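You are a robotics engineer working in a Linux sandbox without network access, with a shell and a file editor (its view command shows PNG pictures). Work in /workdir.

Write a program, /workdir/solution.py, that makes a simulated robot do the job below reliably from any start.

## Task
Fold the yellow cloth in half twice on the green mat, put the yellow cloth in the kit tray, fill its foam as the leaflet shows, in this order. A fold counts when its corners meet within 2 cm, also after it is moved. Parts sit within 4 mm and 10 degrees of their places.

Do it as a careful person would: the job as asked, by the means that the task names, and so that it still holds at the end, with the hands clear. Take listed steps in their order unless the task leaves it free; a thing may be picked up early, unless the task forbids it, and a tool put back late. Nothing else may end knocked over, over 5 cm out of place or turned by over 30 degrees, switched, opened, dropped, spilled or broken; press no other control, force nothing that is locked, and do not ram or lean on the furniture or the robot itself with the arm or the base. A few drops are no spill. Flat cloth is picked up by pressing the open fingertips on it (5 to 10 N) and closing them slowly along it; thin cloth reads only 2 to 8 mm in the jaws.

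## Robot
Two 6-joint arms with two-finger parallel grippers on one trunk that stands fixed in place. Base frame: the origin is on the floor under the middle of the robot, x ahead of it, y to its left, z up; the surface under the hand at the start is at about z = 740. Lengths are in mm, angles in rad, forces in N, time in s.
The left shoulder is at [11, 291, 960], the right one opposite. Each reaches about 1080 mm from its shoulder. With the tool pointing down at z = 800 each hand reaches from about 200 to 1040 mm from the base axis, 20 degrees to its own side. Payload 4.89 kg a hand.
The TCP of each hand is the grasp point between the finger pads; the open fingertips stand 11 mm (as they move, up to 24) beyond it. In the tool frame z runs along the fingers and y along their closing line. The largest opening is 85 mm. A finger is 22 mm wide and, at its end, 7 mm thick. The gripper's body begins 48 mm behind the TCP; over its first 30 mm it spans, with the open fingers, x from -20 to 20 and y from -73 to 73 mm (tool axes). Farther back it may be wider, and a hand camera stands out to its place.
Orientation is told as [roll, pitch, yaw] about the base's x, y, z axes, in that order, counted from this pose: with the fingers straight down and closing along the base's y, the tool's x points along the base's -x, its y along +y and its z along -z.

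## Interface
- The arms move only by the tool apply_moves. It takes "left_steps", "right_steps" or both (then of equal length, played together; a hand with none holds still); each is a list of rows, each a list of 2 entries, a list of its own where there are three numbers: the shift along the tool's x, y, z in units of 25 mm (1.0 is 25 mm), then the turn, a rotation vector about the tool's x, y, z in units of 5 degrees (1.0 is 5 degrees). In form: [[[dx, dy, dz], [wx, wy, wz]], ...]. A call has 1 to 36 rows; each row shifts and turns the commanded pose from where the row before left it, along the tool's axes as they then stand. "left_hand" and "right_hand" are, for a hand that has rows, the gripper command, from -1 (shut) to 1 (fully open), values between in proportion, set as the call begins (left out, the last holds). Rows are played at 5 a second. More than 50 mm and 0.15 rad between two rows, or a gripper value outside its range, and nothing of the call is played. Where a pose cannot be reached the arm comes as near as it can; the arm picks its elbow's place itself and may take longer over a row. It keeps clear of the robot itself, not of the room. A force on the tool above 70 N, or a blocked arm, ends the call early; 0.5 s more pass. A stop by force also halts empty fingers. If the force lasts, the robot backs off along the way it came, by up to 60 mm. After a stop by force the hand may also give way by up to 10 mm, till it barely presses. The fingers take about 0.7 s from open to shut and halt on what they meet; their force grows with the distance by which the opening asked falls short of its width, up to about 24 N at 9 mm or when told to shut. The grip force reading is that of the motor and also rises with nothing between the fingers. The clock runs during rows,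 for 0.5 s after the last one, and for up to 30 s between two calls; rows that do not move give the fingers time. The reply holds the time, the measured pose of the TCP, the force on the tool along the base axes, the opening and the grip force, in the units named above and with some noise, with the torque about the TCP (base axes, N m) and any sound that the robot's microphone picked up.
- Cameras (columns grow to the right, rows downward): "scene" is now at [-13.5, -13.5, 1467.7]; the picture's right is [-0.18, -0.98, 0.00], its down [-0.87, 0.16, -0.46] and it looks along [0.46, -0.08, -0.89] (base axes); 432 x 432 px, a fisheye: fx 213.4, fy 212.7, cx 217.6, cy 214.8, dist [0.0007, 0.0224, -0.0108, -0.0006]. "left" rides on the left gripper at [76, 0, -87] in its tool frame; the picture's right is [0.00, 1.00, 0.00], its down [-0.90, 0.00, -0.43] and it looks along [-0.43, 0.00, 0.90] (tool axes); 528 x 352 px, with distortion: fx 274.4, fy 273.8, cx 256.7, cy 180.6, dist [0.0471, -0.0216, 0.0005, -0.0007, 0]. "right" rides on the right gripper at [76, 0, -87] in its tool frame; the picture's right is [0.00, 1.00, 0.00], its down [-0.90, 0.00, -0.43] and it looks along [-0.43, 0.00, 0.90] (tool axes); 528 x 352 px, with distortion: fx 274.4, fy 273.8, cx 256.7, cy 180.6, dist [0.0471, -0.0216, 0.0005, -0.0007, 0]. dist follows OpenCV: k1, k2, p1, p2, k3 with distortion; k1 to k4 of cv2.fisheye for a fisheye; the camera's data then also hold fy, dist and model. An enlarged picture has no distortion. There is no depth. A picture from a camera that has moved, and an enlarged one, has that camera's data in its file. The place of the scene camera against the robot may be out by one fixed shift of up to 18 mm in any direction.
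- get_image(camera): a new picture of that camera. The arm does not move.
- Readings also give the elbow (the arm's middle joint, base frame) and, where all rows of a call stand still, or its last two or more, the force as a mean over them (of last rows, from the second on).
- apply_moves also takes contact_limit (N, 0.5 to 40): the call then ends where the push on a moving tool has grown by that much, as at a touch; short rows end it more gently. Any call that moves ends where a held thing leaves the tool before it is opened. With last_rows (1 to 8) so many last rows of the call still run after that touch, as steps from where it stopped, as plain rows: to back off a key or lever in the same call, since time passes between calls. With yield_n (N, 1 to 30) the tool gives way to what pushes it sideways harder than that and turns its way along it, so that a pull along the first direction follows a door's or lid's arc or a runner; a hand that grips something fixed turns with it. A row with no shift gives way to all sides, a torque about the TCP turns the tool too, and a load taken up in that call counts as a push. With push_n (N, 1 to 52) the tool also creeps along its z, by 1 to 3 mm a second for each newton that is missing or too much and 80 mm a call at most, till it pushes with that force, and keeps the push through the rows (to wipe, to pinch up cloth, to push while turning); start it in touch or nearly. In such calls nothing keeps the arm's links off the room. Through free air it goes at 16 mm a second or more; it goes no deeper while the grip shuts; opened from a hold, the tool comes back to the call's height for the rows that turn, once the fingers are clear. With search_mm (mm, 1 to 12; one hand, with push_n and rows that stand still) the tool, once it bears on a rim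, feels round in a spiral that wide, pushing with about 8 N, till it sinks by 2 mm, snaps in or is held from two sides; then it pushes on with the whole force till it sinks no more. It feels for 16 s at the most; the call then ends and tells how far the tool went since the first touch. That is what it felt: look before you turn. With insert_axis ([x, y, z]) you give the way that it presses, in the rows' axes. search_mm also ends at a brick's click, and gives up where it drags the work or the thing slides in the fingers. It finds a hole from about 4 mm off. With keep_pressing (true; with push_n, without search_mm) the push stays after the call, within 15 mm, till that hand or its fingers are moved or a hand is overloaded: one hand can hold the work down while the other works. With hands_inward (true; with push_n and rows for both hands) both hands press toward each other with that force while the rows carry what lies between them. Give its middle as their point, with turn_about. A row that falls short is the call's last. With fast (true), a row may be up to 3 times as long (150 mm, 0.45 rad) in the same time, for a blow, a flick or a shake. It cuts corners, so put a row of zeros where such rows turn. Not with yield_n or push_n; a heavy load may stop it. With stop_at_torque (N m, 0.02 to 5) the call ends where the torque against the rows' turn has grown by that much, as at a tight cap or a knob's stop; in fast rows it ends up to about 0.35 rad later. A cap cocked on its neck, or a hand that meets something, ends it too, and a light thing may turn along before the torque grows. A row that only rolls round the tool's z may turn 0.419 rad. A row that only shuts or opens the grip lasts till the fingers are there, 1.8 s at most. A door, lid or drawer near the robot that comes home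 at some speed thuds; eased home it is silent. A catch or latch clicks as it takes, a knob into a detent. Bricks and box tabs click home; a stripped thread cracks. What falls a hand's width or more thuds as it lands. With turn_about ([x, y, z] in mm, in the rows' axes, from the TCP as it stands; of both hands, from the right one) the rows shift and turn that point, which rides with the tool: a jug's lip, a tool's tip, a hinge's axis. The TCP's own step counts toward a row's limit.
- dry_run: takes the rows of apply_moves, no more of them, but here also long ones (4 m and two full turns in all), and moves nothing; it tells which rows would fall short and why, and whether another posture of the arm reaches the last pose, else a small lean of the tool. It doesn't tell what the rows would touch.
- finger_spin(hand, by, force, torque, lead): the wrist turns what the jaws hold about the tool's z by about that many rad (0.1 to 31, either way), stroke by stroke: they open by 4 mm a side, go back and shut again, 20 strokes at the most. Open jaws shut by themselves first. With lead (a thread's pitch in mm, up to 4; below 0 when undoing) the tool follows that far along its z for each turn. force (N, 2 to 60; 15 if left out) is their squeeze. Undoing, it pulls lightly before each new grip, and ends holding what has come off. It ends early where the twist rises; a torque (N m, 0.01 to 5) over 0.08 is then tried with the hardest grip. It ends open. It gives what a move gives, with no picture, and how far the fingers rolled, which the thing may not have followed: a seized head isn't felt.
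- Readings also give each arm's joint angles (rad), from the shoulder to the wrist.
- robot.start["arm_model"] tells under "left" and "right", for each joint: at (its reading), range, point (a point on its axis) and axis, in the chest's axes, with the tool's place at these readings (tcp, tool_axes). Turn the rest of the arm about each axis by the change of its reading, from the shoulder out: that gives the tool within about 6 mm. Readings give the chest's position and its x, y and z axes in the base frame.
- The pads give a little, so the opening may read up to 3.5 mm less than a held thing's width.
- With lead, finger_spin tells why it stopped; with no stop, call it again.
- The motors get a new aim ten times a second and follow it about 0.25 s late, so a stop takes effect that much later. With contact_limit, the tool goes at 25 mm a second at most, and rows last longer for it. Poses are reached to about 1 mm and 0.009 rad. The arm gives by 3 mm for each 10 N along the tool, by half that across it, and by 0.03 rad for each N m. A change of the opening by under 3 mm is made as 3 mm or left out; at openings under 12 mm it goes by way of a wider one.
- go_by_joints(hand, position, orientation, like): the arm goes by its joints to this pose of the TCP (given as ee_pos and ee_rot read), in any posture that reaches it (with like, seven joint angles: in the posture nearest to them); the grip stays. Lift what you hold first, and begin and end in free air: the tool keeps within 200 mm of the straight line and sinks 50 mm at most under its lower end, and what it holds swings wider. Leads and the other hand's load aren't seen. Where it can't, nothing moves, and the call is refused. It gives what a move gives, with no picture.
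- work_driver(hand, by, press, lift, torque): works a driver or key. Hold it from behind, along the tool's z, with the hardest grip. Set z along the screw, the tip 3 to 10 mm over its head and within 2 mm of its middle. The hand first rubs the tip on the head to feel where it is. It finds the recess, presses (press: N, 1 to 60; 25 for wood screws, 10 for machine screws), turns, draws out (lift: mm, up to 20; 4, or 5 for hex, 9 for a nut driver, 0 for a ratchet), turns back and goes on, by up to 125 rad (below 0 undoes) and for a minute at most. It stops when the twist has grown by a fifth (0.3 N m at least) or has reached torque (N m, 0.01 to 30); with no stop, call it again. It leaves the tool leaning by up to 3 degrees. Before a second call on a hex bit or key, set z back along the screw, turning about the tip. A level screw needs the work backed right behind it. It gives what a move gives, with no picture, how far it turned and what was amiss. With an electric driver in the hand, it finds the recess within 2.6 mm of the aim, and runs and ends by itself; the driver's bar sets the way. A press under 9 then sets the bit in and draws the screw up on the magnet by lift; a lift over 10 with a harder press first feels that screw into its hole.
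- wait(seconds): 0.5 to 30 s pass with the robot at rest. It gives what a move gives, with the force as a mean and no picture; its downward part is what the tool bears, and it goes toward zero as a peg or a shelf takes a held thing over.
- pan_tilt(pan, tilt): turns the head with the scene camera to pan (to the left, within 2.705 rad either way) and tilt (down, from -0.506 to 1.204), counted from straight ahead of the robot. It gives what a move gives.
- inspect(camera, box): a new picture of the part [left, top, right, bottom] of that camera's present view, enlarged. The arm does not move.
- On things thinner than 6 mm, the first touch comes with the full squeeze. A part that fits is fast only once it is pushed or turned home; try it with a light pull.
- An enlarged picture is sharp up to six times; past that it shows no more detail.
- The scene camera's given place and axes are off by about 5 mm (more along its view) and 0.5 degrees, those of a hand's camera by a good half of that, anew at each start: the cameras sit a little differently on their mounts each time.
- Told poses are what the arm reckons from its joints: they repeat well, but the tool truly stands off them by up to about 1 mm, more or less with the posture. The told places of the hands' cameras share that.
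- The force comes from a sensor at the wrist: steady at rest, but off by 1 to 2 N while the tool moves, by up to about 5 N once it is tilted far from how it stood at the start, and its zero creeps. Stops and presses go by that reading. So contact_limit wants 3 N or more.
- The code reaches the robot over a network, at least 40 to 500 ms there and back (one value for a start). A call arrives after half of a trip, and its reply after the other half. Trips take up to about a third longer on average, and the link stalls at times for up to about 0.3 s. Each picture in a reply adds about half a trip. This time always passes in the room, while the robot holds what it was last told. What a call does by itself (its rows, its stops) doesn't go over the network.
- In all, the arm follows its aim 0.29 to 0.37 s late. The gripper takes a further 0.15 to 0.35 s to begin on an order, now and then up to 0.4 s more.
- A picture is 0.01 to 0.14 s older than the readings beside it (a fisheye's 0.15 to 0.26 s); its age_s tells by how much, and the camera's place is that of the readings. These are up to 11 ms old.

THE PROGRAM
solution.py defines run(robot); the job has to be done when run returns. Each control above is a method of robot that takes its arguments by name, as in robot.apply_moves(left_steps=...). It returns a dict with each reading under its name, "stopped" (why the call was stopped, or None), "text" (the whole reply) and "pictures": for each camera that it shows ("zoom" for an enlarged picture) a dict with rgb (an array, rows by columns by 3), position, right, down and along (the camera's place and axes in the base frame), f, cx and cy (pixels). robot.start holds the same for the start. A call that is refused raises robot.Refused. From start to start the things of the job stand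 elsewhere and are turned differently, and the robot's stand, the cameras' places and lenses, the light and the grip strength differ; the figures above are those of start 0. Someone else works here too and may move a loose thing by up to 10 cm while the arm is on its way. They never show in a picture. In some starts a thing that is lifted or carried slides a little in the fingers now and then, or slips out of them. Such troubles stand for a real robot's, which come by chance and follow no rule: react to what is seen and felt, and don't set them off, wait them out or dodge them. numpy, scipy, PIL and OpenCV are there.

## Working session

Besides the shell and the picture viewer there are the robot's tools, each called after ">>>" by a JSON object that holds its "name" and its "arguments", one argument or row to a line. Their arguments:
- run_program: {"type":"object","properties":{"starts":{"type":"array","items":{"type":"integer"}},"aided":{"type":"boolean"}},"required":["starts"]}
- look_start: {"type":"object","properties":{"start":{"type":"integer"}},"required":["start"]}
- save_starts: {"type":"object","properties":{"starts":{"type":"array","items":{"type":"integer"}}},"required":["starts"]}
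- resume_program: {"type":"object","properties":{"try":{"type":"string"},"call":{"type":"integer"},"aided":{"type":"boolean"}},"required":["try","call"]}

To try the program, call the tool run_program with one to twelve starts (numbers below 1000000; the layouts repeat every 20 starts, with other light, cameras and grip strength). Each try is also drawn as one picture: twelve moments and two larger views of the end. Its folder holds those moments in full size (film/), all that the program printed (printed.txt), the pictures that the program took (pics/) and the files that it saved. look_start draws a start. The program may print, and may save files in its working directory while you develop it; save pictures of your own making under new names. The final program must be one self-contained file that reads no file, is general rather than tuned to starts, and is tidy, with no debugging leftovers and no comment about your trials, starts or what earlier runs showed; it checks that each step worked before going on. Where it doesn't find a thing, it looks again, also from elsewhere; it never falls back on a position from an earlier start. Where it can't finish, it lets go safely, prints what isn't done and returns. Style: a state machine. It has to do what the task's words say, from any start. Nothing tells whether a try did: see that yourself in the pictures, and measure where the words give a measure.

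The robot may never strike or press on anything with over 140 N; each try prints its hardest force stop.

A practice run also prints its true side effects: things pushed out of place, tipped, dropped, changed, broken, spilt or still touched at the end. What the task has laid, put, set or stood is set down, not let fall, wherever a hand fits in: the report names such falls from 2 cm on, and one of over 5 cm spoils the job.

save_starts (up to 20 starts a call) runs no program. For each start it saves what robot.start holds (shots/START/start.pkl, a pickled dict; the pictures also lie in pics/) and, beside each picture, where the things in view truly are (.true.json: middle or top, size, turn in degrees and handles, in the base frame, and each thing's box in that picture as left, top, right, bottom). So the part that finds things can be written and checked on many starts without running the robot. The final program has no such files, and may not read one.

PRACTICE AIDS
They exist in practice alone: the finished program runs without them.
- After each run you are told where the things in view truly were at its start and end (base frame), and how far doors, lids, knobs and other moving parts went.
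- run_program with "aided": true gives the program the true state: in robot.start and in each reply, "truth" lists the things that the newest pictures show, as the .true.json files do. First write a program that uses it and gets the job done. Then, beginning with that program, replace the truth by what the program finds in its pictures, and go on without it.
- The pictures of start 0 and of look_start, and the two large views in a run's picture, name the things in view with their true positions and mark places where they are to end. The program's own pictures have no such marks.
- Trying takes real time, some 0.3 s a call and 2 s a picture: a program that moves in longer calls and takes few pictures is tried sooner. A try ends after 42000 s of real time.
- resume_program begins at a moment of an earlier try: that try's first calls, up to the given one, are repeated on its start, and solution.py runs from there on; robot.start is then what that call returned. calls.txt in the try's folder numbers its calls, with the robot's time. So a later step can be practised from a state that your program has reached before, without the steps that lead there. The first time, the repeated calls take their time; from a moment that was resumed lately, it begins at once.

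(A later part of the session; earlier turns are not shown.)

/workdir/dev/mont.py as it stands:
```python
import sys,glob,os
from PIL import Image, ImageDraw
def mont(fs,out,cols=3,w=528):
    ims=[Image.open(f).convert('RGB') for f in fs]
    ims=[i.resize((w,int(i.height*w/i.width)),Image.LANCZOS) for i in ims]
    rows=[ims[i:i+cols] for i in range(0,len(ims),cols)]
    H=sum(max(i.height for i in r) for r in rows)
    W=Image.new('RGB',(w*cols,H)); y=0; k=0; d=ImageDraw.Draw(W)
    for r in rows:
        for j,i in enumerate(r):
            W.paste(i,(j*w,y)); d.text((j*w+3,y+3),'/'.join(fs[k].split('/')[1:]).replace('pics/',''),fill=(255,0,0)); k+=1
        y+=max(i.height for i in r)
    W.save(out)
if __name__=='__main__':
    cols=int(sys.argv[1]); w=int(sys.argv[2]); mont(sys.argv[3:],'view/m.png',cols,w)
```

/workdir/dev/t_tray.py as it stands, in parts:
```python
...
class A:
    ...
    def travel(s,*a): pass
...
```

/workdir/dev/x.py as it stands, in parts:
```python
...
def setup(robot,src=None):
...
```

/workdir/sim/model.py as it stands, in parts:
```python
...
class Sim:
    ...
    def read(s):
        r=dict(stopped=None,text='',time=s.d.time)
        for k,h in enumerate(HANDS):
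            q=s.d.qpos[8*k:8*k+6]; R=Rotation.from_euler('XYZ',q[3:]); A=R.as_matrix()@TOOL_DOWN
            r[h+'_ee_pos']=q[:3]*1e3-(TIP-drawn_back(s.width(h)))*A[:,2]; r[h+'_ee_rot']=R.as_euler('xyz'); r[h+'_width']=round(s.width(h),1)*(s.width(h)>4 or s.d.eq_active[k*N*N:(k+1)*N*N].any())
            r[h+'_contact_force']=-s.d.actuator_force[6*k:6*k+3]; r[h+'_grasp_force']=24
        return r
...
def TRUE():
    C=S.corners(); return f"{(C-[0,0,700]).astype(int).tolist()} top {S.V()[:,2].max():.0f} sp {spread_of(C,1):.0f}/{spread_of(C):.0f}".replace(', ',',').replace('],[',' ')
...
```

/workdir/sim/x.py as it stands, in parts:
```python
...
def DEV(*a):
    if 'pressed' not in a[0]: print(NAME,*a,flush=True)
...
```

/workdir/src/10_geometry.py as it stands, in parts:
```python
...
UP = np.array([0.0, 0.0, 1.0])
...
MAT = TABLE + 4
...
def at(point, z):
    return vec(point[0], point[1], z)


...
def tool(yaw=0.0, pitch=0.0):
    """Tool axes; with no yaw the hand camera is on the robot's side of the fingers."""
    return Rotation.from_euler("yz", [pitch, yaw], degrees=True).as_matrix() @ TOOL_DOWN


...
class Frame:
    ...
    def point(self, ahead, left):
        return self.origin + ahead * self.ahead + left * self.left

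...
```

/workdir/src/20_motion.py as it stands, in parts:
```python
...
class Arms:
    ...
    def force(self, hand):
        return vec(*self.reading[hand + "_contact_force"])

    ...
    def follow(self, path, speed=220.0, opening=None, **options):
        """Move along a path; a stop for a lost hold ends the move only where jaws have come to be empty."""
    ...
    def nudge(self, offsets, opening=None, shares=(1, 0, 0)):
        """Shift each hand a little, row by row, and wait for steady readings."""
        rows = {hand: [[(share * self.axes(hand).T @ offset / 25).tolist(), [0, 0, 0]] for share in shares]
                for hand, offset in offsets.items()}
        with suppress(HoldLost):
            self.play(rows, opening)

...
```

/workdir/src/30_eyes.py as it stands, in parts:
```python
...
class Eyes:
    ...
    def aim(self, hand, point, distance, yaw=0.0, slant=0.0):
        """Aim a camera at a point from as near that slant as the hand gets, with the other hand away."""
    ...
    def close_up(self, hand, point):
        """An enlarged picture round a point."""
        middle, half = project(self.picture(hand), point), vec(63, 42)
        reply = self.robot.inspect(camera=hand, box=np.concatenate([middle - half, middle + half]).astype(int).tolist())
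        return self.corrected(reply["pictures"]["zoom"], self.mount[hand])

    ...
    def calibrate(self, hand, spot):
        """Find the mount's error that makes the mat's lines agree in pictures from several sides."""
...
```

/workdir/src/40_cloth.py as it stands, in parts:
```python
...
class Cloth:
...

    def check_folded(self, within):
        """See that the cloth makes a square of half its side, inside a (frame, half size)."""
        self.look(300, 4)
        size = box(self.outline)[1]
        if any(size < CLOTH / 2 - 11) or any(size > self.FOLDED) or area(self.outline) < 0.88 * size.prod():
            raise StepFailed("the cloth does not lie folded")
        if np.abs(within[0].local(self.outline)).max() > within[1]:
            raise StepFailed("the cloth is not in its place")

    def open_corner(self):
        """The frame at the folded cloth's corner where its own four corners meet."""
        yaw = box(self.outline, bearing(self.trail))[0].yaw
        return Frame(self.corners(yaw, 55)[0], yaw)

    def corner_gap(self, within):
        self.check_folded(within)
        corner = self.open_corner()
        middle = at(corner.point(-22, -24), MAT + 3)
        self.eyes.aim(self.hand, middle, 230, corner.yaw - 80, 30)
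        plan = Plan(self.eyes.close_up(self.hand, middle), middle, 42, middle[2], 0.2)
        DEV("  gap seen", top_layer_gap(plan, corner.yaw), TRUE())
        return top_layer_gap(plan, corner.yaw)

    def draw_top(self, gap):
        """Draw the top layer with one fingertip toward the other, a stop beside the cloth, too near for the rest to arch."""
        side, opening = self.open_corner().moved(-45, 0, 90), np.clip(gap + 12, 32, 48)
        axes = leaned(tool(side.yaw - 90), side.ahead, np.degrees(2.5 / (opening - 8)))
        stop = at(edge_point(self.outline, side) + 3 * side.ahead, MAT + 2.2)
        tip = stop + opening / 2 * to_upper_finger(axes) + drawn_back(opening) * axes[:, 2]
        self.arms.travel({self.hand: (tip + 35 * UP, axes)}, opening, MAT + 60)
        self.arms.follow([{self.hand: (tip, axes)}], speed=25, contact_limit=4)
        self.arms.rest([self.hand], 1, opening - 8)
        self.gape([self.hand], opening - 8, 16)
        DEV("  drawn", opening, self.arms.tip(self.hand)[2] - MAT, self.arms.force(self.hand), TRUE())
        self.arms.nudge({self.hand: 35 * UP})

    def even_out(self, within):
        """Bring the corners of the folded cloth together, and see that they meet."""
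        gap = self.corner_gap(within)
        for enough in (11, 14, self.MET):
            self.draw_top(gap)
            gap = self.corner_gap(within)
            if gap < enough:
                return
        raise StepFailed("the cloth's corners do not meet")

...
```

View /workdir/view/m.png

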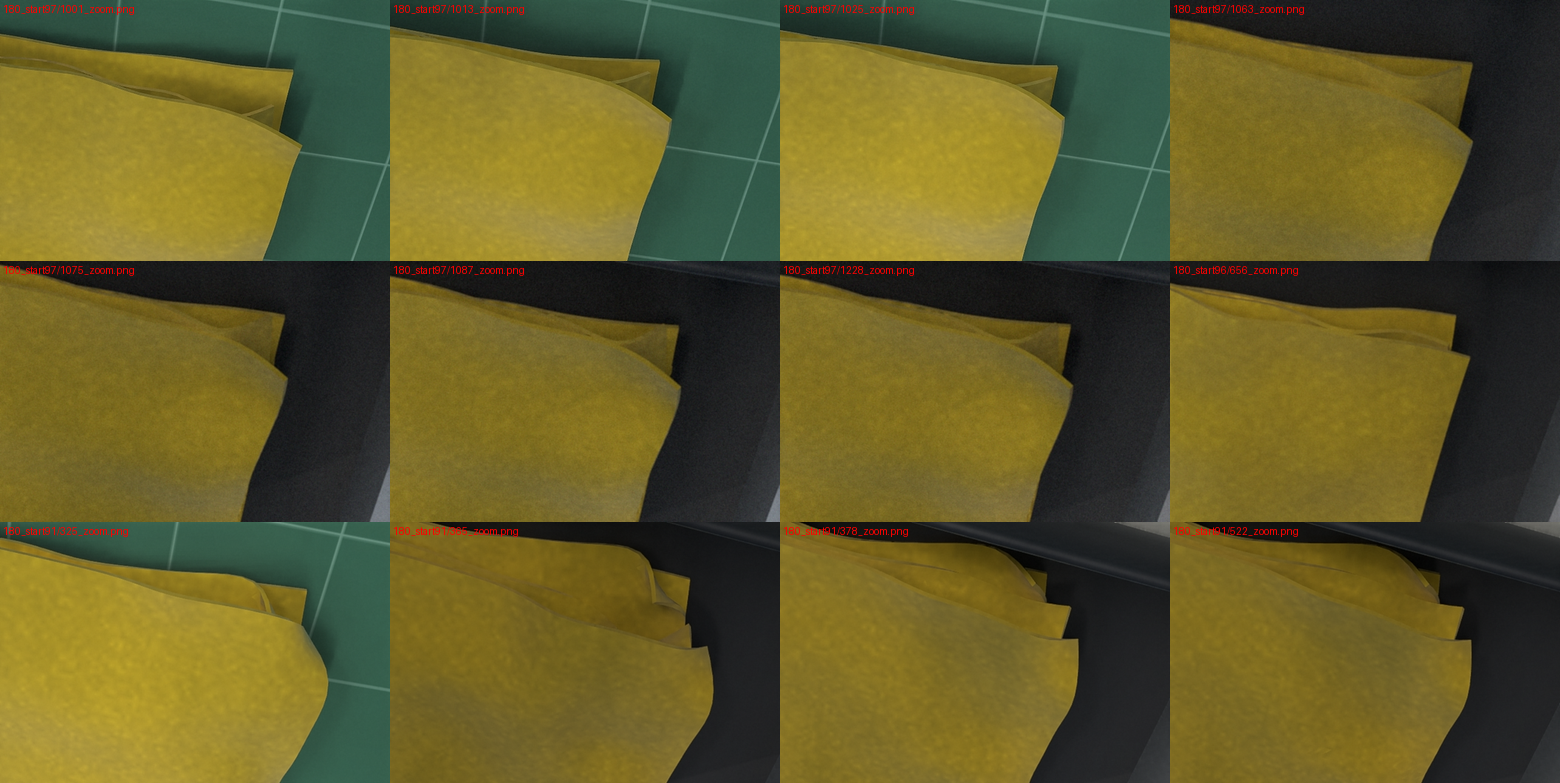

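```bash
cd /workdir && python3 dev/mont.py 2 700 runs/180_start94/pics/457_right.png runs/180_start95/pics/396_right.png; cat dev/build.sh; cat dev/c1.py; ls dev; cat src/30_eyes.py | sed -n 90,199p
```

```text
#!/bin/bash
# build.sh dev -> with logging; build.sh final -> stripped
cd /workdir
if [ "$1" = final ]; then cat src/*.py | grep -vE '^\s*(DEV|SAVE|SHOT)\(' > solution.py; else cat src/*.py ${2:+dev/x.py dev/$2.py} dev/wrap.py > solution.py; fi
python3 -c "import solution" && echo built $1 $2 $(wc -l < solution.py)

STATES['stow']=STATES['stow']._replace(next=None)
a1.py
a2.py
build.sh
c1.py
cal.py
callof.py
cl.sh
cloth_v1.txt
cloth_v10.txt
cloth_v2.txt
cloth_v3.txt
cloth_v4.txt
cloth_v5.txt
cloth_v6.txt
cloth_v7.txt
cloth_v8.txt
cloth_v9.txt
crop.py
drags.py
e1.py
e2.py
e3.py
e4.py
e5.py
env.py
f1.py
f2.py
f3.py
f4.py
f5.py
f6.py
fake.py
fine.py
g1.py
g2.py
g3.py
g4.py
ga.py
gaps.py
h1.py
h2.py
h3.py
h4.py
h5.py
i1.py
i2.py
i3.py
j1.py
j2.py
j3.py
k.sh
k1.py
k2.py
k3.py
k4.py
k5.py
k6.py
k7.py
k8.py
lagtab.py
last.sh
lib0.py
looks.py
m1.py
m2.py
mont.py
old_body.py
old_core.py
p1.py
p2.py
parts.sh
prefold.py
r.sh
r1.py
r2.py
r3.py
r4.py
r5.py
r6.py
rows.py
s9.py
see.sh
short.sh
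spade.py
t1.py
t_claw.py
t_cloth.py
t_find.py
t_gap2.py
t_gap3.py
t_gap4.py
t_gap5.py
t_gap6.py
t_lag.py
t_len.py
t_open.py
t_parts.py
t_tray.py
t_turn.py
t_vis.py
t_vis2.py
t_vis3.py
t_width.py
t_width2.py
two.sh
u1.py
u2.py
u3.py
u4.py
unused.py
v1.py
vis0.py
w.py
wrap.py
x.py
    FINGERS = vec(0.33, 0.15)           # open, they hide what is farther aside and down, in focal lengths

    def __init__(self, robot, arms):
        self.robot, self.arms = robot, arms
        self.mount = {hand: np.zeros(6) for hand in HANDS}

    @staticmethod
    def view_axes(picture):
        return np.stack([picture[key] for key in ("right", "down", "along")], 1)

    def corrected(self, picture, mount):
        axes = self.view_axes(picture)
        right, down, along = (axes @ Rotation.from_rotvec(mount[3:], degrees=True).as_matrix()).T
        return dict(picture, position=picture["position"] + axes @ mount[:3], right=right, down=down, along=along)

    def picture(self, hand):
        return self.corrected(self.robot.get_image(camera=hand)["pictures"][hand], self.mount[hand])

    def aim(self, hand, point, distance, yaw=0.0, slant=0.0):
        """Aim a camera at a point from as near that slant as the hand gets, with the other hand away."""
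        for lean, toward in product(range(0, 50, 5), ((self.arms.body.base[hand] - point)[:2], heading(90))):
            axes = leaned(tool(yaw, 15 - slant), toward, lean)
            tip = point - axes @ (self.CAMERA + distance * self.SIGHT)
            tip[2] = max(tip[2], HOVER)
            if self.arms.can_stand(hand, tip, axes):
                break
        self.arms.travel({**self.arms.PARK, hand: (tip, axes)}, FULL_OPEN)
        self.arms.rest([hand], 1)

    def look(self, hand, point, distance, yaw=0.0, slant=0.0):
        self.aim(hand, point, distance, yaw, slant)
        return dict(self.picture(hand), fingers=self.FINGERS)

    def close_up(self, hand, point):
        """An enlarged picture round a point."""
        middle, half = project(self.picture(hand), point), vec(63, 42)
        reply = self.robot.inspect(camera=hand, box=np.concatenate([middle - half, middle + half]).astype(int).tolist())
        return self.corrected(reply["pictures"]["zoom"], self.mount[hand])

    def survey(self, colour, least_area, near=(700, 0)):
        """The middle of the nearest patch of a colour on the table, found with the head camera."""
        self.arms.travel(self.arms.PARK)
        for pan, tilt in ((0.0, 0.9), (0.5, 0.8), (-0.5, 0.8)):
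            self.robot.pan_tilt(pan=pan, tilt=tilt)
            plan = Plan(self.robot.get_image(camera="scene")["pictures"]["scene"], vec(700, 0), 520, MAT, 2.0)
            middles = [centroid(cv2.convexHull(np.float32(outline))) for outline in plan.outlines(colour(plan.rgb), least_area)]
            if middles:
                return min(middles, key=lambda middle: norm(middle - near))
        raise StepFailed(f"nothing {colour.__name__.replace('_', ' ')} is in sight")

    def find_mat(self, place):
        for shift in (vec(-50, 0), vec(-90, 40), vec(-10, -40)):
            plan = Plan(self.look("left", at(place + shift, MAT), 430), place, 360, MAT, 2.0)
            patches = plan.outlines(mat_green(plan.rgb), 3000)
            if patches:
                mat, size = box(np.concatenate(patches))
                if size.min() > 1.2 * CLOTH:
                    return mat
        raise StepFailed("the mat's edges are not in sight")

    def calibrate(self, hand, spot):
        """Find the mount's error that makes the mat's lines agree in pictures from several sides."""
        self.mount[hand] = np.zeros(6)
        views = []
        for yaw, pitch, height in ((-120, 0, 110), (-60, 20, 210), (0, -10, 110), (60, 10, 130)):
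            pose = at(spot, MAT + height), tool(SIDE[hand] * yaw, pitch)
            self.arms.travel({**self.arms.PARK, hand: pose}, 0, MAT + 110 if views else CLEAR)
            self.arms.rest([hand], 1)
            picture = self.picture(hand)
            plan = Plan(picture, spot, 220, MAT, 0.5)
            views.append((picture, plan.points(self.crossings(plan))))

        def on_mat(picture, points, mount):
            new = self.corrected(picture, mount)
            rays = np.insert(points, 2, MAT, 1) - picture["position"]
            rays = rays @ self.view_axes(picture) @ self.view_axes(new).T
            return (new["position"] + rays * (MAT - new["position"][2]) / rays[:, 2:])[:, :2]

        pairs = [(i, j, np.argwhere(np.linalg.norm(views[i][1][:, None] - views[j][1], axis=2) < 22))
                 for i in range(len(views)) for j in range(i)]

        def misfit(mount):
            points = [on_mat(*view, mount) for view in views]
            errors = [points[i][match[:, 0]] - points[j][match[:, 1]] for i, j, match in pairs]
            return np.concatenate([np.concatenate(errors).ravel(), mount[:3] / 15, mount[3:] / 1.5])

        fit = least_squares(misfit, least_squares(misfit, np.zeros(6), loss="soft_l1").x, loss="cauchy", f_scale=0.3)
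        DEV("calibrate", hand, fit.x.round(2).tolist(), len(fit.fun), np.sum(np.abs(fit.fun) < 0.5), np.median(np.abs(fit.fun)).round(3))
        if np.sum(np.abs(fit.fun) < 0.5) < 40:
            raise StepFailed(f"the {hand} camera sees too little of the mat")
        self.mount[hand] = fit.x

    @staticmethod
    def crossings(plan):
        """The cells where the mat's lines cross."""
        grey = np.log(plan.rgb.sum(2) + 10)
        lines = cv2.GaussianBlur(grey, (0, 0), 3)
        xx, xy, yy = (cv2.Sobel(lines, cv2.CV_32F, 2 - order, order) for order in range(3))
        peak = -(xx + yy) / 2 - np.hypot((xx - yy) / 2, xy)
        on_mat = cv2.erode(mat_green(plan.rgb).astype(np.uint8), np.ones((31, 31)), borderValue=0) > 0
        tops = (peak == cv2.dilate(peak, np.ones((81, 81)))) & on_mat
        cells = []
        for row, column in np.argwhere(tops & (peak > 0.4 * np.max(peak[tops], initial=0))):
            near = lines[row - 1:row + 2, column - 1:column + 2]
            slope = vec(near[1, 2] - near[1, 0], near[2, 1] - near[0, 1]) / 2
            bend = vec(near[1, 2] + near[1, 0], near[2, 1] + near[0, 1]) - 2 * near[1, 1]
            cells.append(vec(column, row) - slope / bend)
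        return cells
```

View /workdir/view/m.png

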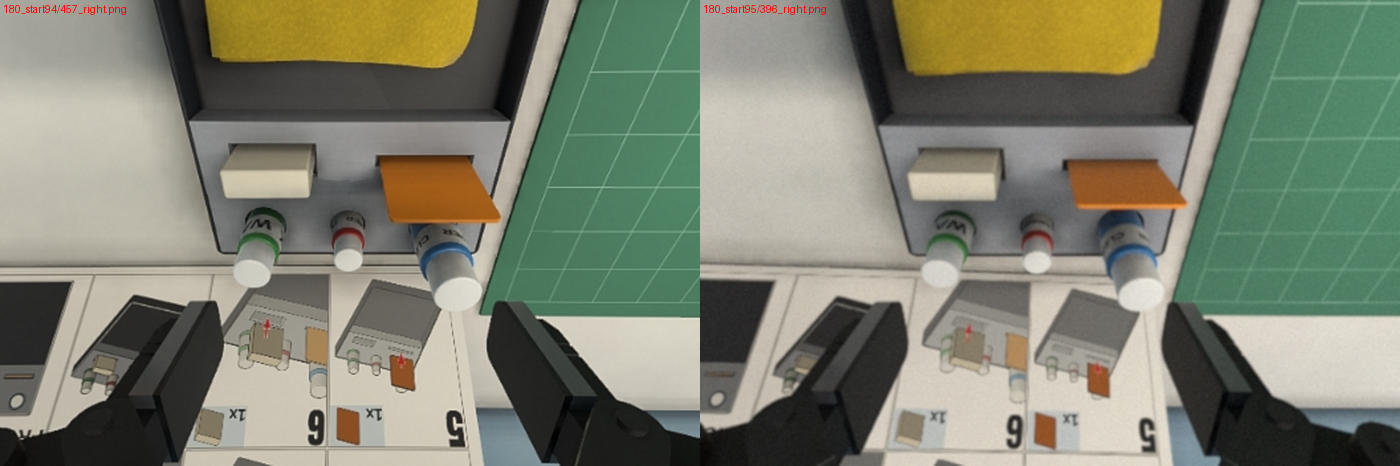

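```bash
cd /workdir && cat dev/wrap.py dev/x.py dev/s9.py dev/j3.py dev/gaps.py; cat src/20_motion.py | sed -n 75,222p
```

```text
# ---- dev wrapper
import sys as _sys, os as _os, time as _time, pickle as _pickle, traceback as _tb
np.set_printoptions(precision=1,suppress=True,linewidth=200,legacy='1.25')
_LOG=None; _RES=None; SPY=None
def LOG(*a):
    print(*a,file=_LOG,flush=True)
def DEV(*a):
    a=[round(float(v),1) if isinstance(v,float) and abs(v)>1 else v for v in a]
    if SPY is None: return print(*a)
    print(SPY.n,*a,file=_RES,flush=True); LOG('##',*a)
def TRUE():
    C=SPY.corners()
    return f"{C.astype(int).tolist()} top {SPY.truth['yellow cloth']['top_z']:.0f} sp {max(norm(p-q) for p in C for q in C):.0f}".replace(', ',',') if len(C) else ''
class Spy:
    def __init__(s,r):
        s._r=r; s.start=dict(r.start); s.Refused=r.Refused; s.n=0; s.t0=_time.time(); s.truth={}; s._t(r.start); s.hist=[]; s.time=0
        if 'arm_model' not in s.start or 'left_ee_pos' not in s.start:
            s.start=dict(s.wait(seconds=0.5)); s.start['arm_model']=_pickle.load(open('/workdir/shots/0/start.pkl','rb'))['arm_model']
    def _t(s,r):
        for t in r.get('truth') or []: s.truth[t['name']+('_top' if 'top' in t else '')]=t
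    def corners(s):
        return np.array(s.truth['yellow cloth']['own_corners']) if 'yellow cloth' in s.truth else np.zeros((0,3))
    def __getattr__(s,name):
        def call(**kw):
            st=[f.name for f in _tb.extract_stack()[:-1] if f.name not in('play','follow','go','shift','rest','run','_run','<module>','call','_run_code','_run_module_as_main','main')][-3:]
            r=getattr(s._r,name)(**kw); s.n+=1; s._t(r); s.time=r.get('time',s.time)
            o={k:(len(v) if k.endswith('steps') else (round(v,2) if isinstance(v,float) else v)) for k,v in kw.items()}
            line=f"{s.n} t={s.time} r={_time.time()-s.t0:.0f} {'>'.join(st)} {name if name!='apply_moves' else ''} {str(o).replace(chr(39),'')}"
            for h in HANDS:
                if h+'_steps' in kw and h+'_ee_pos' in r:
                    line+=f"\n     {h[0]} {r[h+'_ee_pos']} {np.degrees(r[h+'_ee_rot'])} F{r[h+'_contact_force']} w{r[h+'_width']} g{r[h+'_grasp_force']}"
            if r.get('stopped'): line+='\n     STOP '+r['stopped'][:160]
            for l in r['text'].split('\n'):
                if 'sound' in l or 'heard' in l or 'reach' in l or 'search' in l or name=='dry_run': line+='\n     '+l
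            if name=='apply_moves' and r.get('truth') and len(s.corners()): line+="\n     C "+TRUE()
            LOG(line)
            for p in r.get('pictures',{}).values():
                _pickle.dump(dict(pic=p,truth=dict(s.truth),reading=s.hist[-1] if s.hist else None,where=st),open(f'p{s.n:03d}.pkl','wb'))
            if 'left_ee_pos' in r: s.hist=[{k:v for k,v in r.items() if k!='pictures'}]
            return r
        return call
def SAVE(plan,name,marks=()):
    if SPY is None: return
    o=np.clip(plan.rgb,0,255).astype(np.uint8).copy()
    for ms,col in((SPY.corners(),(255,0,0)),(marks,(0,0,255))):
        for q in ms: cv2.circle(o,tuple(int(round(v)) for v in ((np.array(q[:2])-plan.origin)/plan.step)[::-1]),5,col,2)
    cv2.imwrite(f'o{SPY.n:03d}_{name}.png',o[::-1,::-1,::-1])
SHOTS=[]
def SHOT(name):
    for h in SHOTS:
        r=SPY.inspect(camera=h,box=[137,160,377,310]); cv2.imwrite(f'o{SPY.n:03d}_{name}.png',r['pictures']['zoom']['rgb'][::-1,::-1,::-1])
_run=run
def run(robot):
    global _LOG,_RES,SPY
    _LOG=open('log.txt','w'); _RES=open('res.txt','w'); SPY=Spy(robot); LOG(_os.getcwd())
    try: _run(SPY)
    except StepFailed as e: DEV('FAILED',e)
def TRUTH(p):
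    t=SPY.truth.get(p.name); return f"T{t['centre']} {t['yaw']} {t['tilt']}".replace('.0','') if t else ''
MATS=[[775.0, 180.0], [725.0, 180.0], [725.0, 180.0], [725.0, 180.0], [675.0, 180.0], [675.0, 180.0], [775.0, 80.0], [775.0, 130.0], [725.0, 130.0], [675.0, 180.0], [725.0, 130.0], [725.0, 180.0], [675.0, 180.0], [725.0, 180.0], [675.0, 80.0], [725.0, 80.0], [725.0, 180.0], [675.0, 130.0], [725.0, 130.0], [725.0, 180.0]]
def RUN(): return int(_os.path.basename(_os.getcwd())[:3])
def zs(robot,h,name,box=[157,170,357,290]):
    r=robot.inspect(camera=h,box=box); cv2.imwrite(f'o{SPY.n:03d}_{name}.png',r['pictures']['zoom']['rgb'][::-1,::-1,::-1])
def snap(robot,p,name,half=35):
    q=project(robot.get_image(camera='scene')['pictures']['scene'],p)
    r=robot.inspect(camera='scene',box=[int(q[0]-half),int(q[1]-half*.7),int(q[0]+half),int(q[1]+half*.7)])
    cv2.imwrite(f'o{SPY.n:03d}_{name}.png',r['pictures']['zoom']['rgb'][...,::-1])
def setup(robot,src=None):
    import glob
    a=Arms(robot); a.reading=robot.wait(seconds=0.5); e=Eyes(robot,a); s=int(_os.getcwd().split('start')[-1])
    f=sorted(glob.glob(f'/workdir/runs/*_start{s}/mount.pkl'))
    if f: e.mount=_pickle.load(open(f[-1],'rb'))
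    robot.get_image(camera='scene'); bay=vec(*MATS[s%20])-[95,370]
    c=Cloth(a,e,Frame(bay+[95,370],0)); c.place=vec(*SPY.truth.get('yellow cloth',{'centre':c.place})['centre'][:2])
    return a,e,c,Frame(bay,0),s

def run(robot):
    a,e,c,bay,s=setup(robot)
    if not any(e.mount['left']):
        e.calibrate("left", c.mat.point(-90, -80)); e.calibrate("right", c.mat.point(-100, -150)); _pickle.dump(e.mount,open('mount.pkl','wb'))
    c.stow(bay)
    c.even_out((bay,106))
    DEV('END',TRUE())
def run(robot):
    arms=Arms(robot); eyes=Eyes(robot,arms); s=int(_os.getcwd().split('start')[-1]); SHOTS.append('left')
    import glob
    if 'kit tray_top' not in SPY.truth: arms.travel(arms.PARK); robot.pan_tilt(pan=0,tilt=0.9); robot.get_image(camera='scene')
    bay=vec(*SPY.truth['kit tray_top']['top'][:2]); m=bay+[95,370]
    f=sorted(glob.glob(f'/workdir/runs/*_start{s}/mount.pkl'))
    if f: eyes.mount=_pickle.load(open(f[-1],'rb'))
    else: eyes.calibrate('left',m+vec(-90,-50)); _pickle.dump(eyes.mount,open('mount.pkl','wb'))
    c=Cloth(arms,eyes,Frame(m,0)); c.place=vec(*SPY.truth['yellow cloth']['centre'][:2])
    c.look(); c.shake_out(); c.look()
    if area(c.outline)<42000: c.shake_out(); c.look()
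    yaw=box(c.outline)[0].yaw; K=Frame(extreme(c.outline,heading(yaw+135)),yaw)
    if s<20: c.drag({'left':K.point(25,-25)},heading(yaw+135),180); c.look()
    else:
        B=K.moved(100,0,180); c.drag({'left':K.point(18,-32),'right':edge_point(c.outline,B,200)+18*K.ahead},-K.ahead,125); c.look()
        f=box(c.outline,90)[0]; c.drag({'left':edge_point(c.outline,f,-15)-18*f.ahead},f.ahead,120,78); c.look()
# corner gaps at the end of aided runs: max of all pairs (3D), fold pairs
import sys,glob,re,numpy as np
for g in sys.argv[1:]:
  for d in sorted(glob.glob(f'runs/{g}*')):
    C=[l for l in open(d+'/log.txt') if l.startswith('     C ')]
    if not C: continue
    c=np.array(eval(C[-1].split()[1])); n=lambda i,j,k=3:round(float(np.linalg.norm((c[i]-c[j])[:k])))
    print(d[5:],'all3d',max(n(i,j) for i in range(4) for j in range(4)),'all2d',max(n(i,j,2) for i in range(4) for j in range(4)),'fold1',n(0,3),n(1,2),'fold2',n(0,1),n(2,3),'rel',(c[1:]-c[0]).tolist())
        left, right = (self.balls(hand, *poses[hand]) for hand in HANDS)
        return min(room(left, right), (right[:, 1] - right[:, 3]).min() - self.wall)


class Arms:
    """Moves given in the base frame, played as the robot's rows. A path is a list of {hand: pose}."""

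    LEAST_GAP = 8.0
    TURN_RATE = 35.0
    EMPTY = 0.8         # shut jaws read less than this with nothing in them
    PARK = {hand: (vec(520, 340 * SIDE[hand] + 50, CLEAR + 60), tool(-40 * SIDE[hand])) for hand in HANDS}

    def __init__(self, robot):
        self.robot = robot
        self.reading = robot.start
        self.body = Body(robot.start)

    def axes(self, hand):
        return Rotation.from_euler("xyz", self.reading[hand + "_ee_rot"]).as_matrix() @ TOOL_DOWN

    def tip(self, hand):
        return self.reading[hand + "_ee_pos"] + TIP * self.axes(hand)[:, 2]

    def poses(self):
        return {hand: (self.tip(hand), self.axes(hand)) for hand in HANDS}

    def width(self, hand):
        return self.reading[hand + "_width"]

    def squeeze(self, hand):
        return self.reading[hand + "_grasp_force"]

    def force(self, hand):
        return vec(*self.reading[hand + "_contact_force"])

    def trace(self, path, speed=220.0, start=None):
        """Both hands' poses row by row, from where they are along a path, eased in and out."""
        stops = [start or self.poses()]
        for poses in path:
            stops.append({**stops[-1], **poses})
        numbers = np.array([[self.body.numbers(hand, *stop[hand]) for hand in HANDS] for stop in stops])
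        legs = np.diff(numbers, axis=0)
        times = np.maximum(np.linalg.norm(legs[..., :3], axis=2) / speed,
                           np.linalg.norm(legs[..., 3:], axis=2) / self.TURN_RATE).max(1) + 1e-4
        count = 1
        while True:
            pace = np.minimum(1.0, 0.4 * np.minimum(np.arange(count) + 1, count - np.arange(count)))
            if pace.sum() * ROW_TIME >= times.sum():
                break
            count += 1
        marks = np.interp(np.cumsum(pace) / pace.sum() * times.sum(), [0, *np.cumsum(times)], range(len(stops)))
        trace = [stops[0]]
        for mark in marks:
            leg = min(int(mark), len(legs) - 1)
            trace.append(dict(zip(HANDS, map(self.body.pose, numbers[leg] + (mark - leg) * legs[leg]))))
        return trace

    def is_free(self, trace):
        gaps = [self.body.gap(poses) for poses in trace]
        return min(gaps) > min(self.LEAST_GAP, gaps[0] - 3)

    def play(self, rows, opening=None, **options):
        """Play rows. A stop is told if the call asked for one, and fails the step otherwise."""
        grips = {} if opening is None else {hand + "_hand": 2 * opening / FULL_OPEN - 1 for hand in rows}
        for first in range(0, max(map(len, rows.values())), MAX_ROWS):
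            steps = {hand + "_steps": rows[hand][first:first + MAX_ROWS] for hand in rows}
            self.reading = self.robot.apply_moves(**steps, **grips, **options)
            if "out of reach" in self.reading["text"]:
                raise StepFailed("a pose is out of reach")
            if self.reading["stopped"]:
                if "left the tool" in self.reading["stopped"]:
                    raise HoldLost(self.reading["stopped"])
                if not options:
                    raise StepFailed(self.reading["stopped"])
                break
        return self.reading["stopped"]

    @staticmethod
    def row(before, after):
        (tip, axes), (new_tip, new_axes) = before, after
        shift = axes.T @ (new_tip - tip - TIP * (new_axes - axes)[:, 2])
        turn = Rotation.from_matrix(axes.T @ new_axes).as_rotvec(degrees=True)
        return [(shift / 25).tolist(), (turn / 5).tolist()]

    def follow(self, path, speed=220.0, opening=None, **options):
        """Move along a path; a stop for a lost hold ends the move only where jaws have come to be empty."""
        trace = self.trace(path, speed)
        if not self.is_free(trace):
            raise StepFailed("the arms have no room")
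        hands = [hand for hand in HANDS if any(hand in poses for poses in path)]
        holding = [hand for hand in hands if self.width(hand) > self.EMPTY]
        while len(trace) > 1:
            rows = {hand: [self.row(before[hand], after[hand]) for before, after in zip(trace, trace[1:])] for hand in hands}
            try:
                return self.play(rows, opening, **options)
            except HoldLost:
                if opening is None and any(self.width(hand) < self.EMPTY for hand in holding):
                    raise
            reached = np.argmin([sum(norm(poses[hand][0] - self.tip(hand)) for hand in hands) for poses in trace])
            trace = [self.poses(), *trace[reached + 1:]]

    def shift(self, hands, offset, **options):
        return self.follow([{hand: (self.tip(hand) + offset, self.axes(hand)) for hand in hands}], **options)

    def rest(self, hands, rows, opening=None):
        with suppress(HoldLost):
            self.play({hand: [STILL] * rows for hand in hands}, opening)

    def nudge(self, offsets, opening=None, shares=(1, 0, 0)):
        """Shift each hand a little, row by row, and wait for steady readings."""
        rows = {hand: [[(share * self.axes(hand).T @ offset / 25).tolist(), [0, 0, 0]] for share in shares]
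                for hand, offset in offsets.items()}
        with suppress(HoldLost):
            self.play(rows, opening)

    def bear(self, wanted, opening, next_opening):
        """Close fingertips a little and even out their press to the forces wanted; tells how far off it is then."""
        def excess(hand):
            return self.force(hand)[2] - wanted[hand]

        growth = drawn_back(opening) - drawn_back(next_opening)
        self.nudge({hand: (growth + excess(hand) / STIFFNESS) * UP for hand in wanted}, next_opening)
        return max(abs(excess(hand)) for hand in wanted)

    def can_stand(self, hand, tip, axes):
        """Whether a hand can come down to a pose while the other one is parked."""
        return (self.body.reaches(hand, at(tip, max(tip[2], CLEAR)), axes)
                and self.body.gap({**self.PARK, hand: (tip, axes)}) > self.LEAST_GAP + 4)

    def can_follow(self, path, start=None, margin=0.0):
        trace = self.trace(path, start=start)
        return self.is_free(trace) and all(self.body.reaches(hand, *poses[hand], margin) for poses in trace for hand in path[-1])

    def travel(self, goals, opening=None, height=CLEAR):
        """Up, across and down to the goals, by a wider way where the arms would meet."""
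        def raised(poses, aside=0.0):
            return {hand: self.body.raised(hand, poses[hand][0] + aside * vec(-1, SIDE[hand], 0), poses[hand][1], height)
                    for hand in goals}

        now = self.poses()
        one_first = ([{hand: pose}] for hand, pose in raised(goals).items())
        for way in ([], [raised(now, 60), raised(goals, 60)], *one_first, [self.PARK]):
            path = [raised(now), *way, raised(goals), goals]
            if self.can_follow(path):
                break
        self.follow(path, opening=opening)
```

```bash
cd /workdir && tail -5 runs/180_start97/calls.txt | cut -c1-200; tail -2 runs/180_start91/calls.txt | cut -c1-200; cat > dev/n1.py <<'EOF'
def views(robot,c,e,bay,name):
    g=c.corner_gap((bay,110))
    corner=c.open_corner(); middle=at(corner.point(-12,-12),MAT+6)
    for k,(yaw,sl) in enumerate(((100,45),(10,45))):
        try:
            e.aim(c.hand,middle,230,corner.yaw+yaw,sl)
            p=e.close_up(c.hand,middle); cv2.imwrite(f'o{SPY.n:03d}_{name}{k}.png',p['rgb'][::-1,::-1,::-1])
        except StepFailed as x: DEV('no view',k,x)
def run(robot):
    a,e,c,bay,s=setup(robot)
    if not any(e.mount['right']):
        e.calibrate("right", c.mat.point(-100, -150)); _pickle.dump(e.mount,open('mount.pkl','wb'))
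    c.trail=bay.ahead
    views(robot,c,e,bay,'a')
    for inset in (16,6):
        corner=c.open_corner()
        tip=at(corner.point(-inset,-inset),MAT+3); axes=tool(corner.yaw)
        a.travel({c.hand:(tip+40*UP,axes)},0,MAT+70)
        a.follow([{c.hand:(tip-4*UP,axes)}],speed=20,contact_limit=12)
        DEV('pressed',a.tip(c.hand)-[0,0,MAT],a.force(c.hand),TRUE())
        a.nudge({c.hand:40*UP})
        views(robot,c,e,bay,'b')
EOF
bash dev/build.sh dev n1
```

```text
1153 2579.2 s get_image
1154 2579.8 s inspect
1155 2582.5 s apply_moves
1156 2583.7 s apply_moves
1157 2589.0 s apply_moves
472 868.5 s apply_moves
473 873.2 s apply_moves
built dev n1 1745
```

>>> {"name": "resume_program", "arguments": {
  "try": "180_start97",
  "call": 1157,
  "aided": true
}}

```text
start 97: the program ran to its end; ended at 2712 s after 65 calls; force stops 0; side effects: none; picture: runs/181_start97/film.png
truly, at the start (base frame, mm): yellow cloth middle [732.0, 137.0, 756.0], its own corners [[721.0, 175.0, 745.0], [654.0, 143.0, 745.0], [838.0, 77.0, 745.0], [859.0, 221.0, 745.0]], 36% lying open; green mat top [675.0, 130.0, 744.0], turned 90.0 degrees; kit tray top [580.0, -240.0, 744.0], turned -90.0 degrees; blue spray bottle middle [757.0, -463.0, 789.0], turned 79.0 degrees; red primer bottle middle [721.0, -408.0, 774.0], turned -75.0 degrees; green wax tube middle [643.0, -397.0, 780.0], turned 21.0 degrees; pocket squeegee middle [509.0, -395.0, 789.0], turned -90.0 degrees; felt block middle [614.0, -513.0, 770.0], turned -19.0 degrees; kit tray middle [630.0, -240.0, 755.0], turned -90.0 degrees
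truly, at the end (base frame, mm): yellow cloth middle [577.0, -236.0, 749.0], its own corners [[649.0, -169.0, 761.0], [648.0, -177.0, 745.0], [646.0, -164.0, 748.0], [646.0, -163.0, 750.0]], 25% lying open; green mat top [675.0, 130.0, 744.0], turned 90.0 degrees; kit tray top [580.0, -240.0, 744.0], turned -90.0 degrees; blue spray bottle middle [752.0, -178.0, 793.0], turned 65.0 degrees; red primer bottle middle [752.0, -238.0, 778.0], turned -136.0 degrees; green wax tube middle [751.0, -299.0, 784.0], turned -10.0 degrees; pocket squeegee middle [700.0, -191.0, 789.0], turned 90.0 degrees; felt block middle [703.0, -288.0, 774.0], turned 90.0 degrees; kit tray middle [630.0, -240.0, 755.0], turned -90.0 degrees; cleaning kit leaflet middle [926.0, -372.0, 873.0], turned -90.0 degrees; brush middle [530.0, 695.0, 749.0], turned -96.0 degrees; wax tin middle [430.0, 685.0, 748.0], turned -100.0 degrees; red pack middle [335.0, 695.0, 748.0], turned -87.0 degrees
```

```bash
cd /workdir; cat runs/181_start97/res.txt | cut -c1-200; python3 dev/mont.py 3 500 $(ls runs/181_start97/o*_{a0,a1,b0,b1,gap}.png | sort)
```

```text
14 calibrate right [-0.76, -0.48, 1.04, 0.21, 0.27, -0.19] 246 191 0.232
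17 look 23019 [154. 155.] -1.1 [[646,-171,768],[648,-177,745],[646,-164,750],[642,-163,751]] top 768 sp 24
21   gap seen 11.9 [[646,-171,768],[648,-177,745],[646,-164,750],[642,-163,751]] top 768 sp 24
31 pressed [ 634.9 -179.8    5.3] [0.5 0.1 2.4] [[650,-167,748],[648,-177,744],[646,-164,746],[646,-163,747]] top 763 sp 14
35 look 23048 [154. 155.] -0.9022293090820312 [[648,-169,762],[648,-177,745],[646,-164,749],[645,-163,750]] top 763 sp 19
39   gap seen 9.2 [[648,-169,762],[648,-177,745],[646,-164,749],[645,-163,750]] top 763 sp 19
49 pressed [ 645.4 -169.2    3.8] [-2.  -0.7  9.1] [[650,-167,746],[648,-177,744],[646,-164,744],[646,-163,745]] top 763 sp 14
53 look 23049 [154. 156.] -1.1 [[649,-169,761],[648,-177,745],[646,-164,748],[646,-163,750]] top 763 sp 18
57   gap seen 8.7 [[649,-169,761],[648,-177,745],[646,-164,748],[646,-163,750]] top 763 sp 18
```

View /workdir/view/m.png

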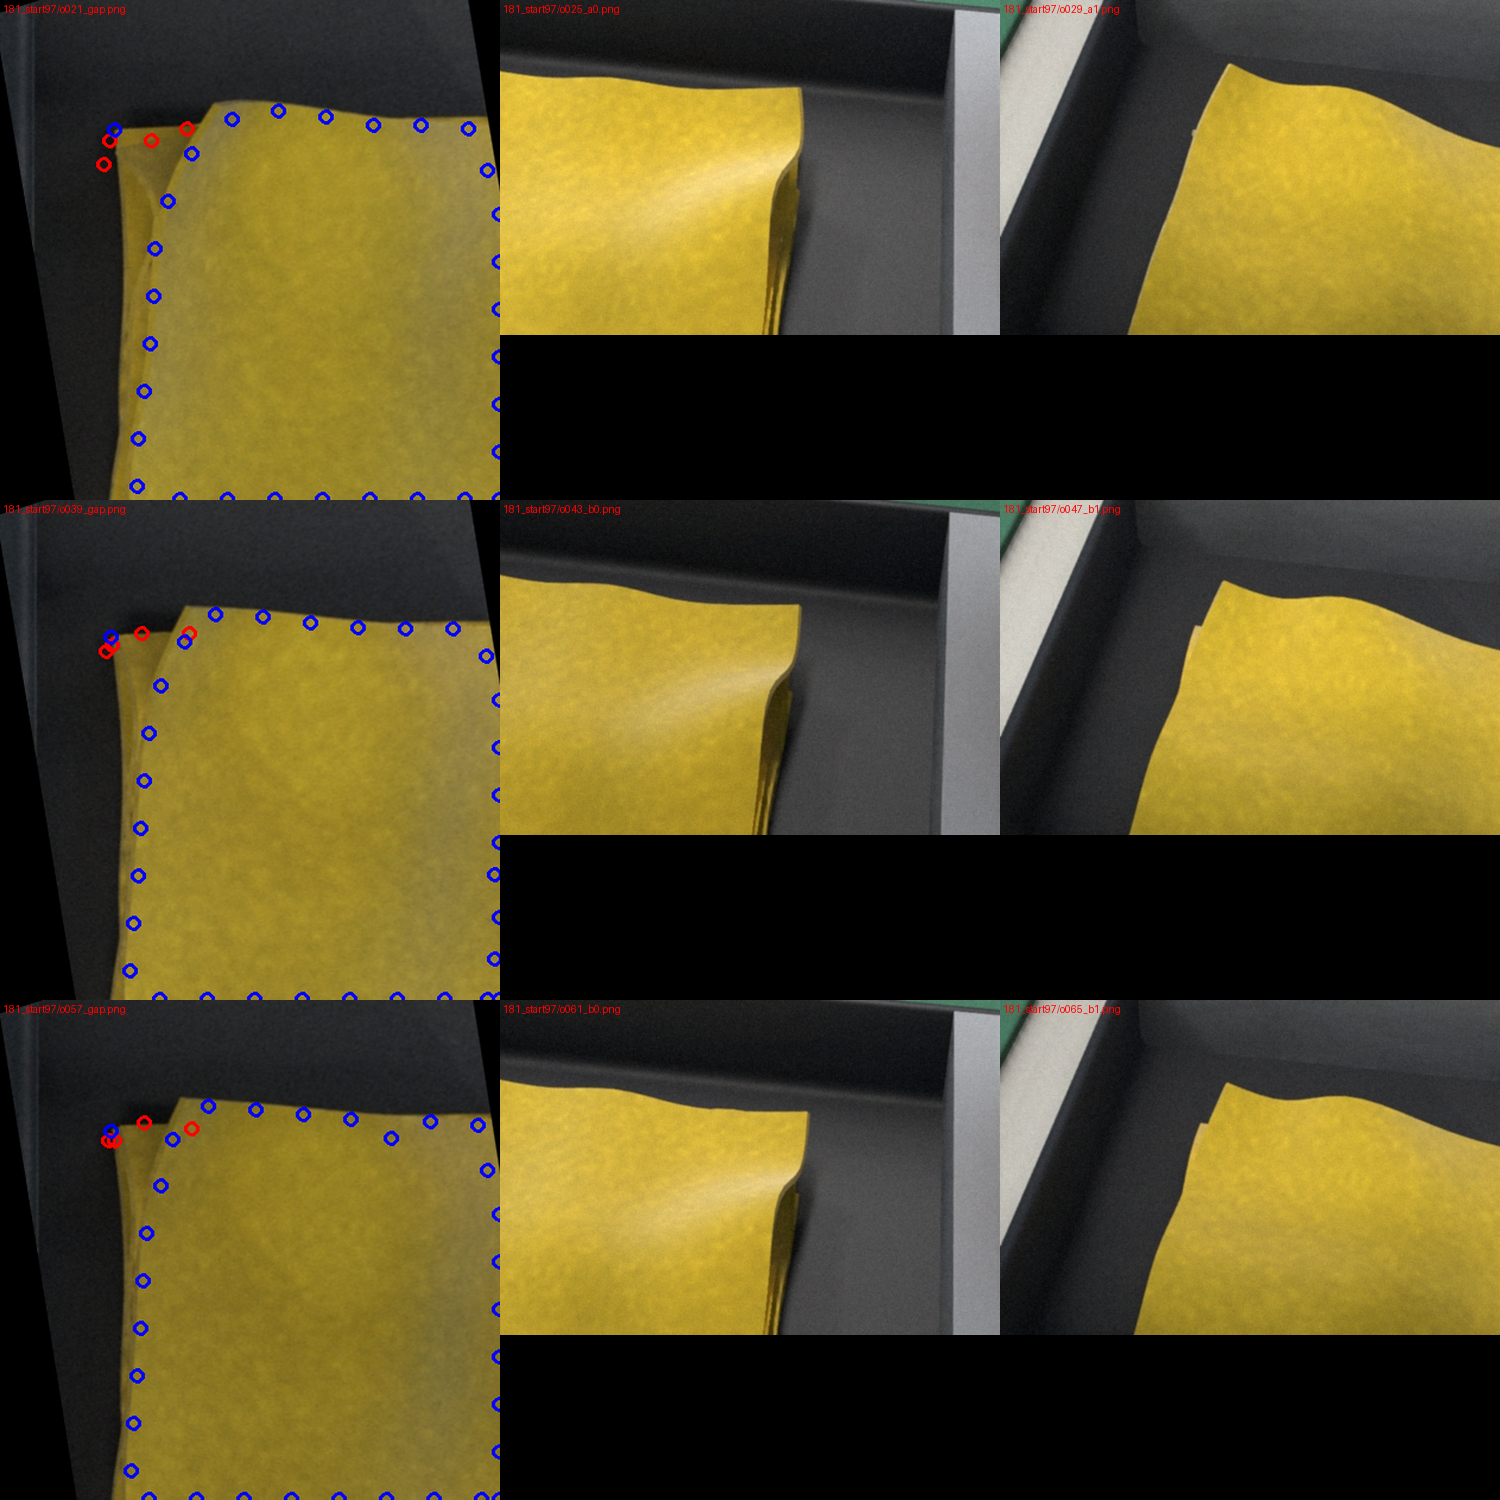

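```bash
cd /workdir && python3 - <<'EOF'
p='src/40_cloth.py'; s=open(p).read()
s=s.replace('''    def check_folded(self, within):
''','''    def check_folded(self, within, slack=0.0):
''').replace("any(size > self.FOLDED)","any(size - slack > self.FOLDED)")
s=s.replace('''    def corner_gap(self, within):
        self.check_folded(within)
''','''    def corner_gap(self, within, slack=0.0):
        self.check_folded(within, slack)
''')
s=s.replace('''    def draw_top(self, gap):
''','''    def pat_corners(self):
        """Press the four corners down on each other."""
        corner = self.open_corner()
        tip, axes = at(corner.point(-14, -14), MAT), tool(corner.yaw)
        self.arms.travel({self.hand: (tip + 40 * UP, axes)}, 0, MAT + 60)
        self.arms.follow([{self.hand: (tip, axes)}], speed=25, contact_limit=8)
        DEV("  pat", self.arms.tip(self.hand)[2] - MAT, self.arms.force(self.hand), TRUE())
        self.arms.nudge({self.hand: 40 * UP})
        DEV("  patted", TRUE())

    def draw_top(self, gap):
''')
s=s.replace('''        gap = self.corner_gap(within)
        for enough in (11, 14, self.MET):
            self.draw_top(gap)
''','''        gap = self.corner_gap(within, slack=6)
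        for enough in (11, 14, self.MET):
            self.pat_corners()
            self.draw_top(gap)
''')
open(p,'w').write(s)
EOF
diff -r src keep/src180; bash dev/build.sh dev c1
```

```text
diff -r src/40_cloth.py keep/src180/40_cloth.py
363c363
<     def check_folded(self, within, slack=0.0):
---
>     def check_folded(self, within):
367c367
<         if any(size < CLOTH / 2 - 11) or any(size - slack > self.FOLDED) or area(self.outline) < 0.88 * size.prod():
---
>         if any(size < CLOTH / 2 - 11) or any(size > self.FOLDED) or area(self.outline) < 0.88 * size.prod():
377,378c377,378
<     def corner_gap(self, within, slack=0.0):
<         self.check_folded(within, slack)
---
>     def corner_gap(self, within):
>         self.check_folded(within)
386,395d385
<     def pat_corners(self):
<         """Press the four corners down on each other."""
<         corner = self.open_corner()
<         tip, axes = at(corner.point(-14, -14), MAT), tool(corner.yaw)
<         self.arms.travel({self.hand: (tip + 40 * UP, axes)}, 0, MAT + 60)
<         self.arms.follow([{self.hand: (tip, axes)}], speed=25, contact_limit=8)
<         DEV("  pat", self.arms.tip(self.hand)[2] - MAT, self.arms.force(self.hand), TRUE())
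<         self.arms.nudge({self.hand: 40 * UP})
<         DEV("  patted", TRUE())
< 
411c401
<         gap = self.corner_gap(within, slack=6)
---
>         gap = self.corner_gap(within)
413d402
<             self.pat_corners()
built dev c1 1736
```

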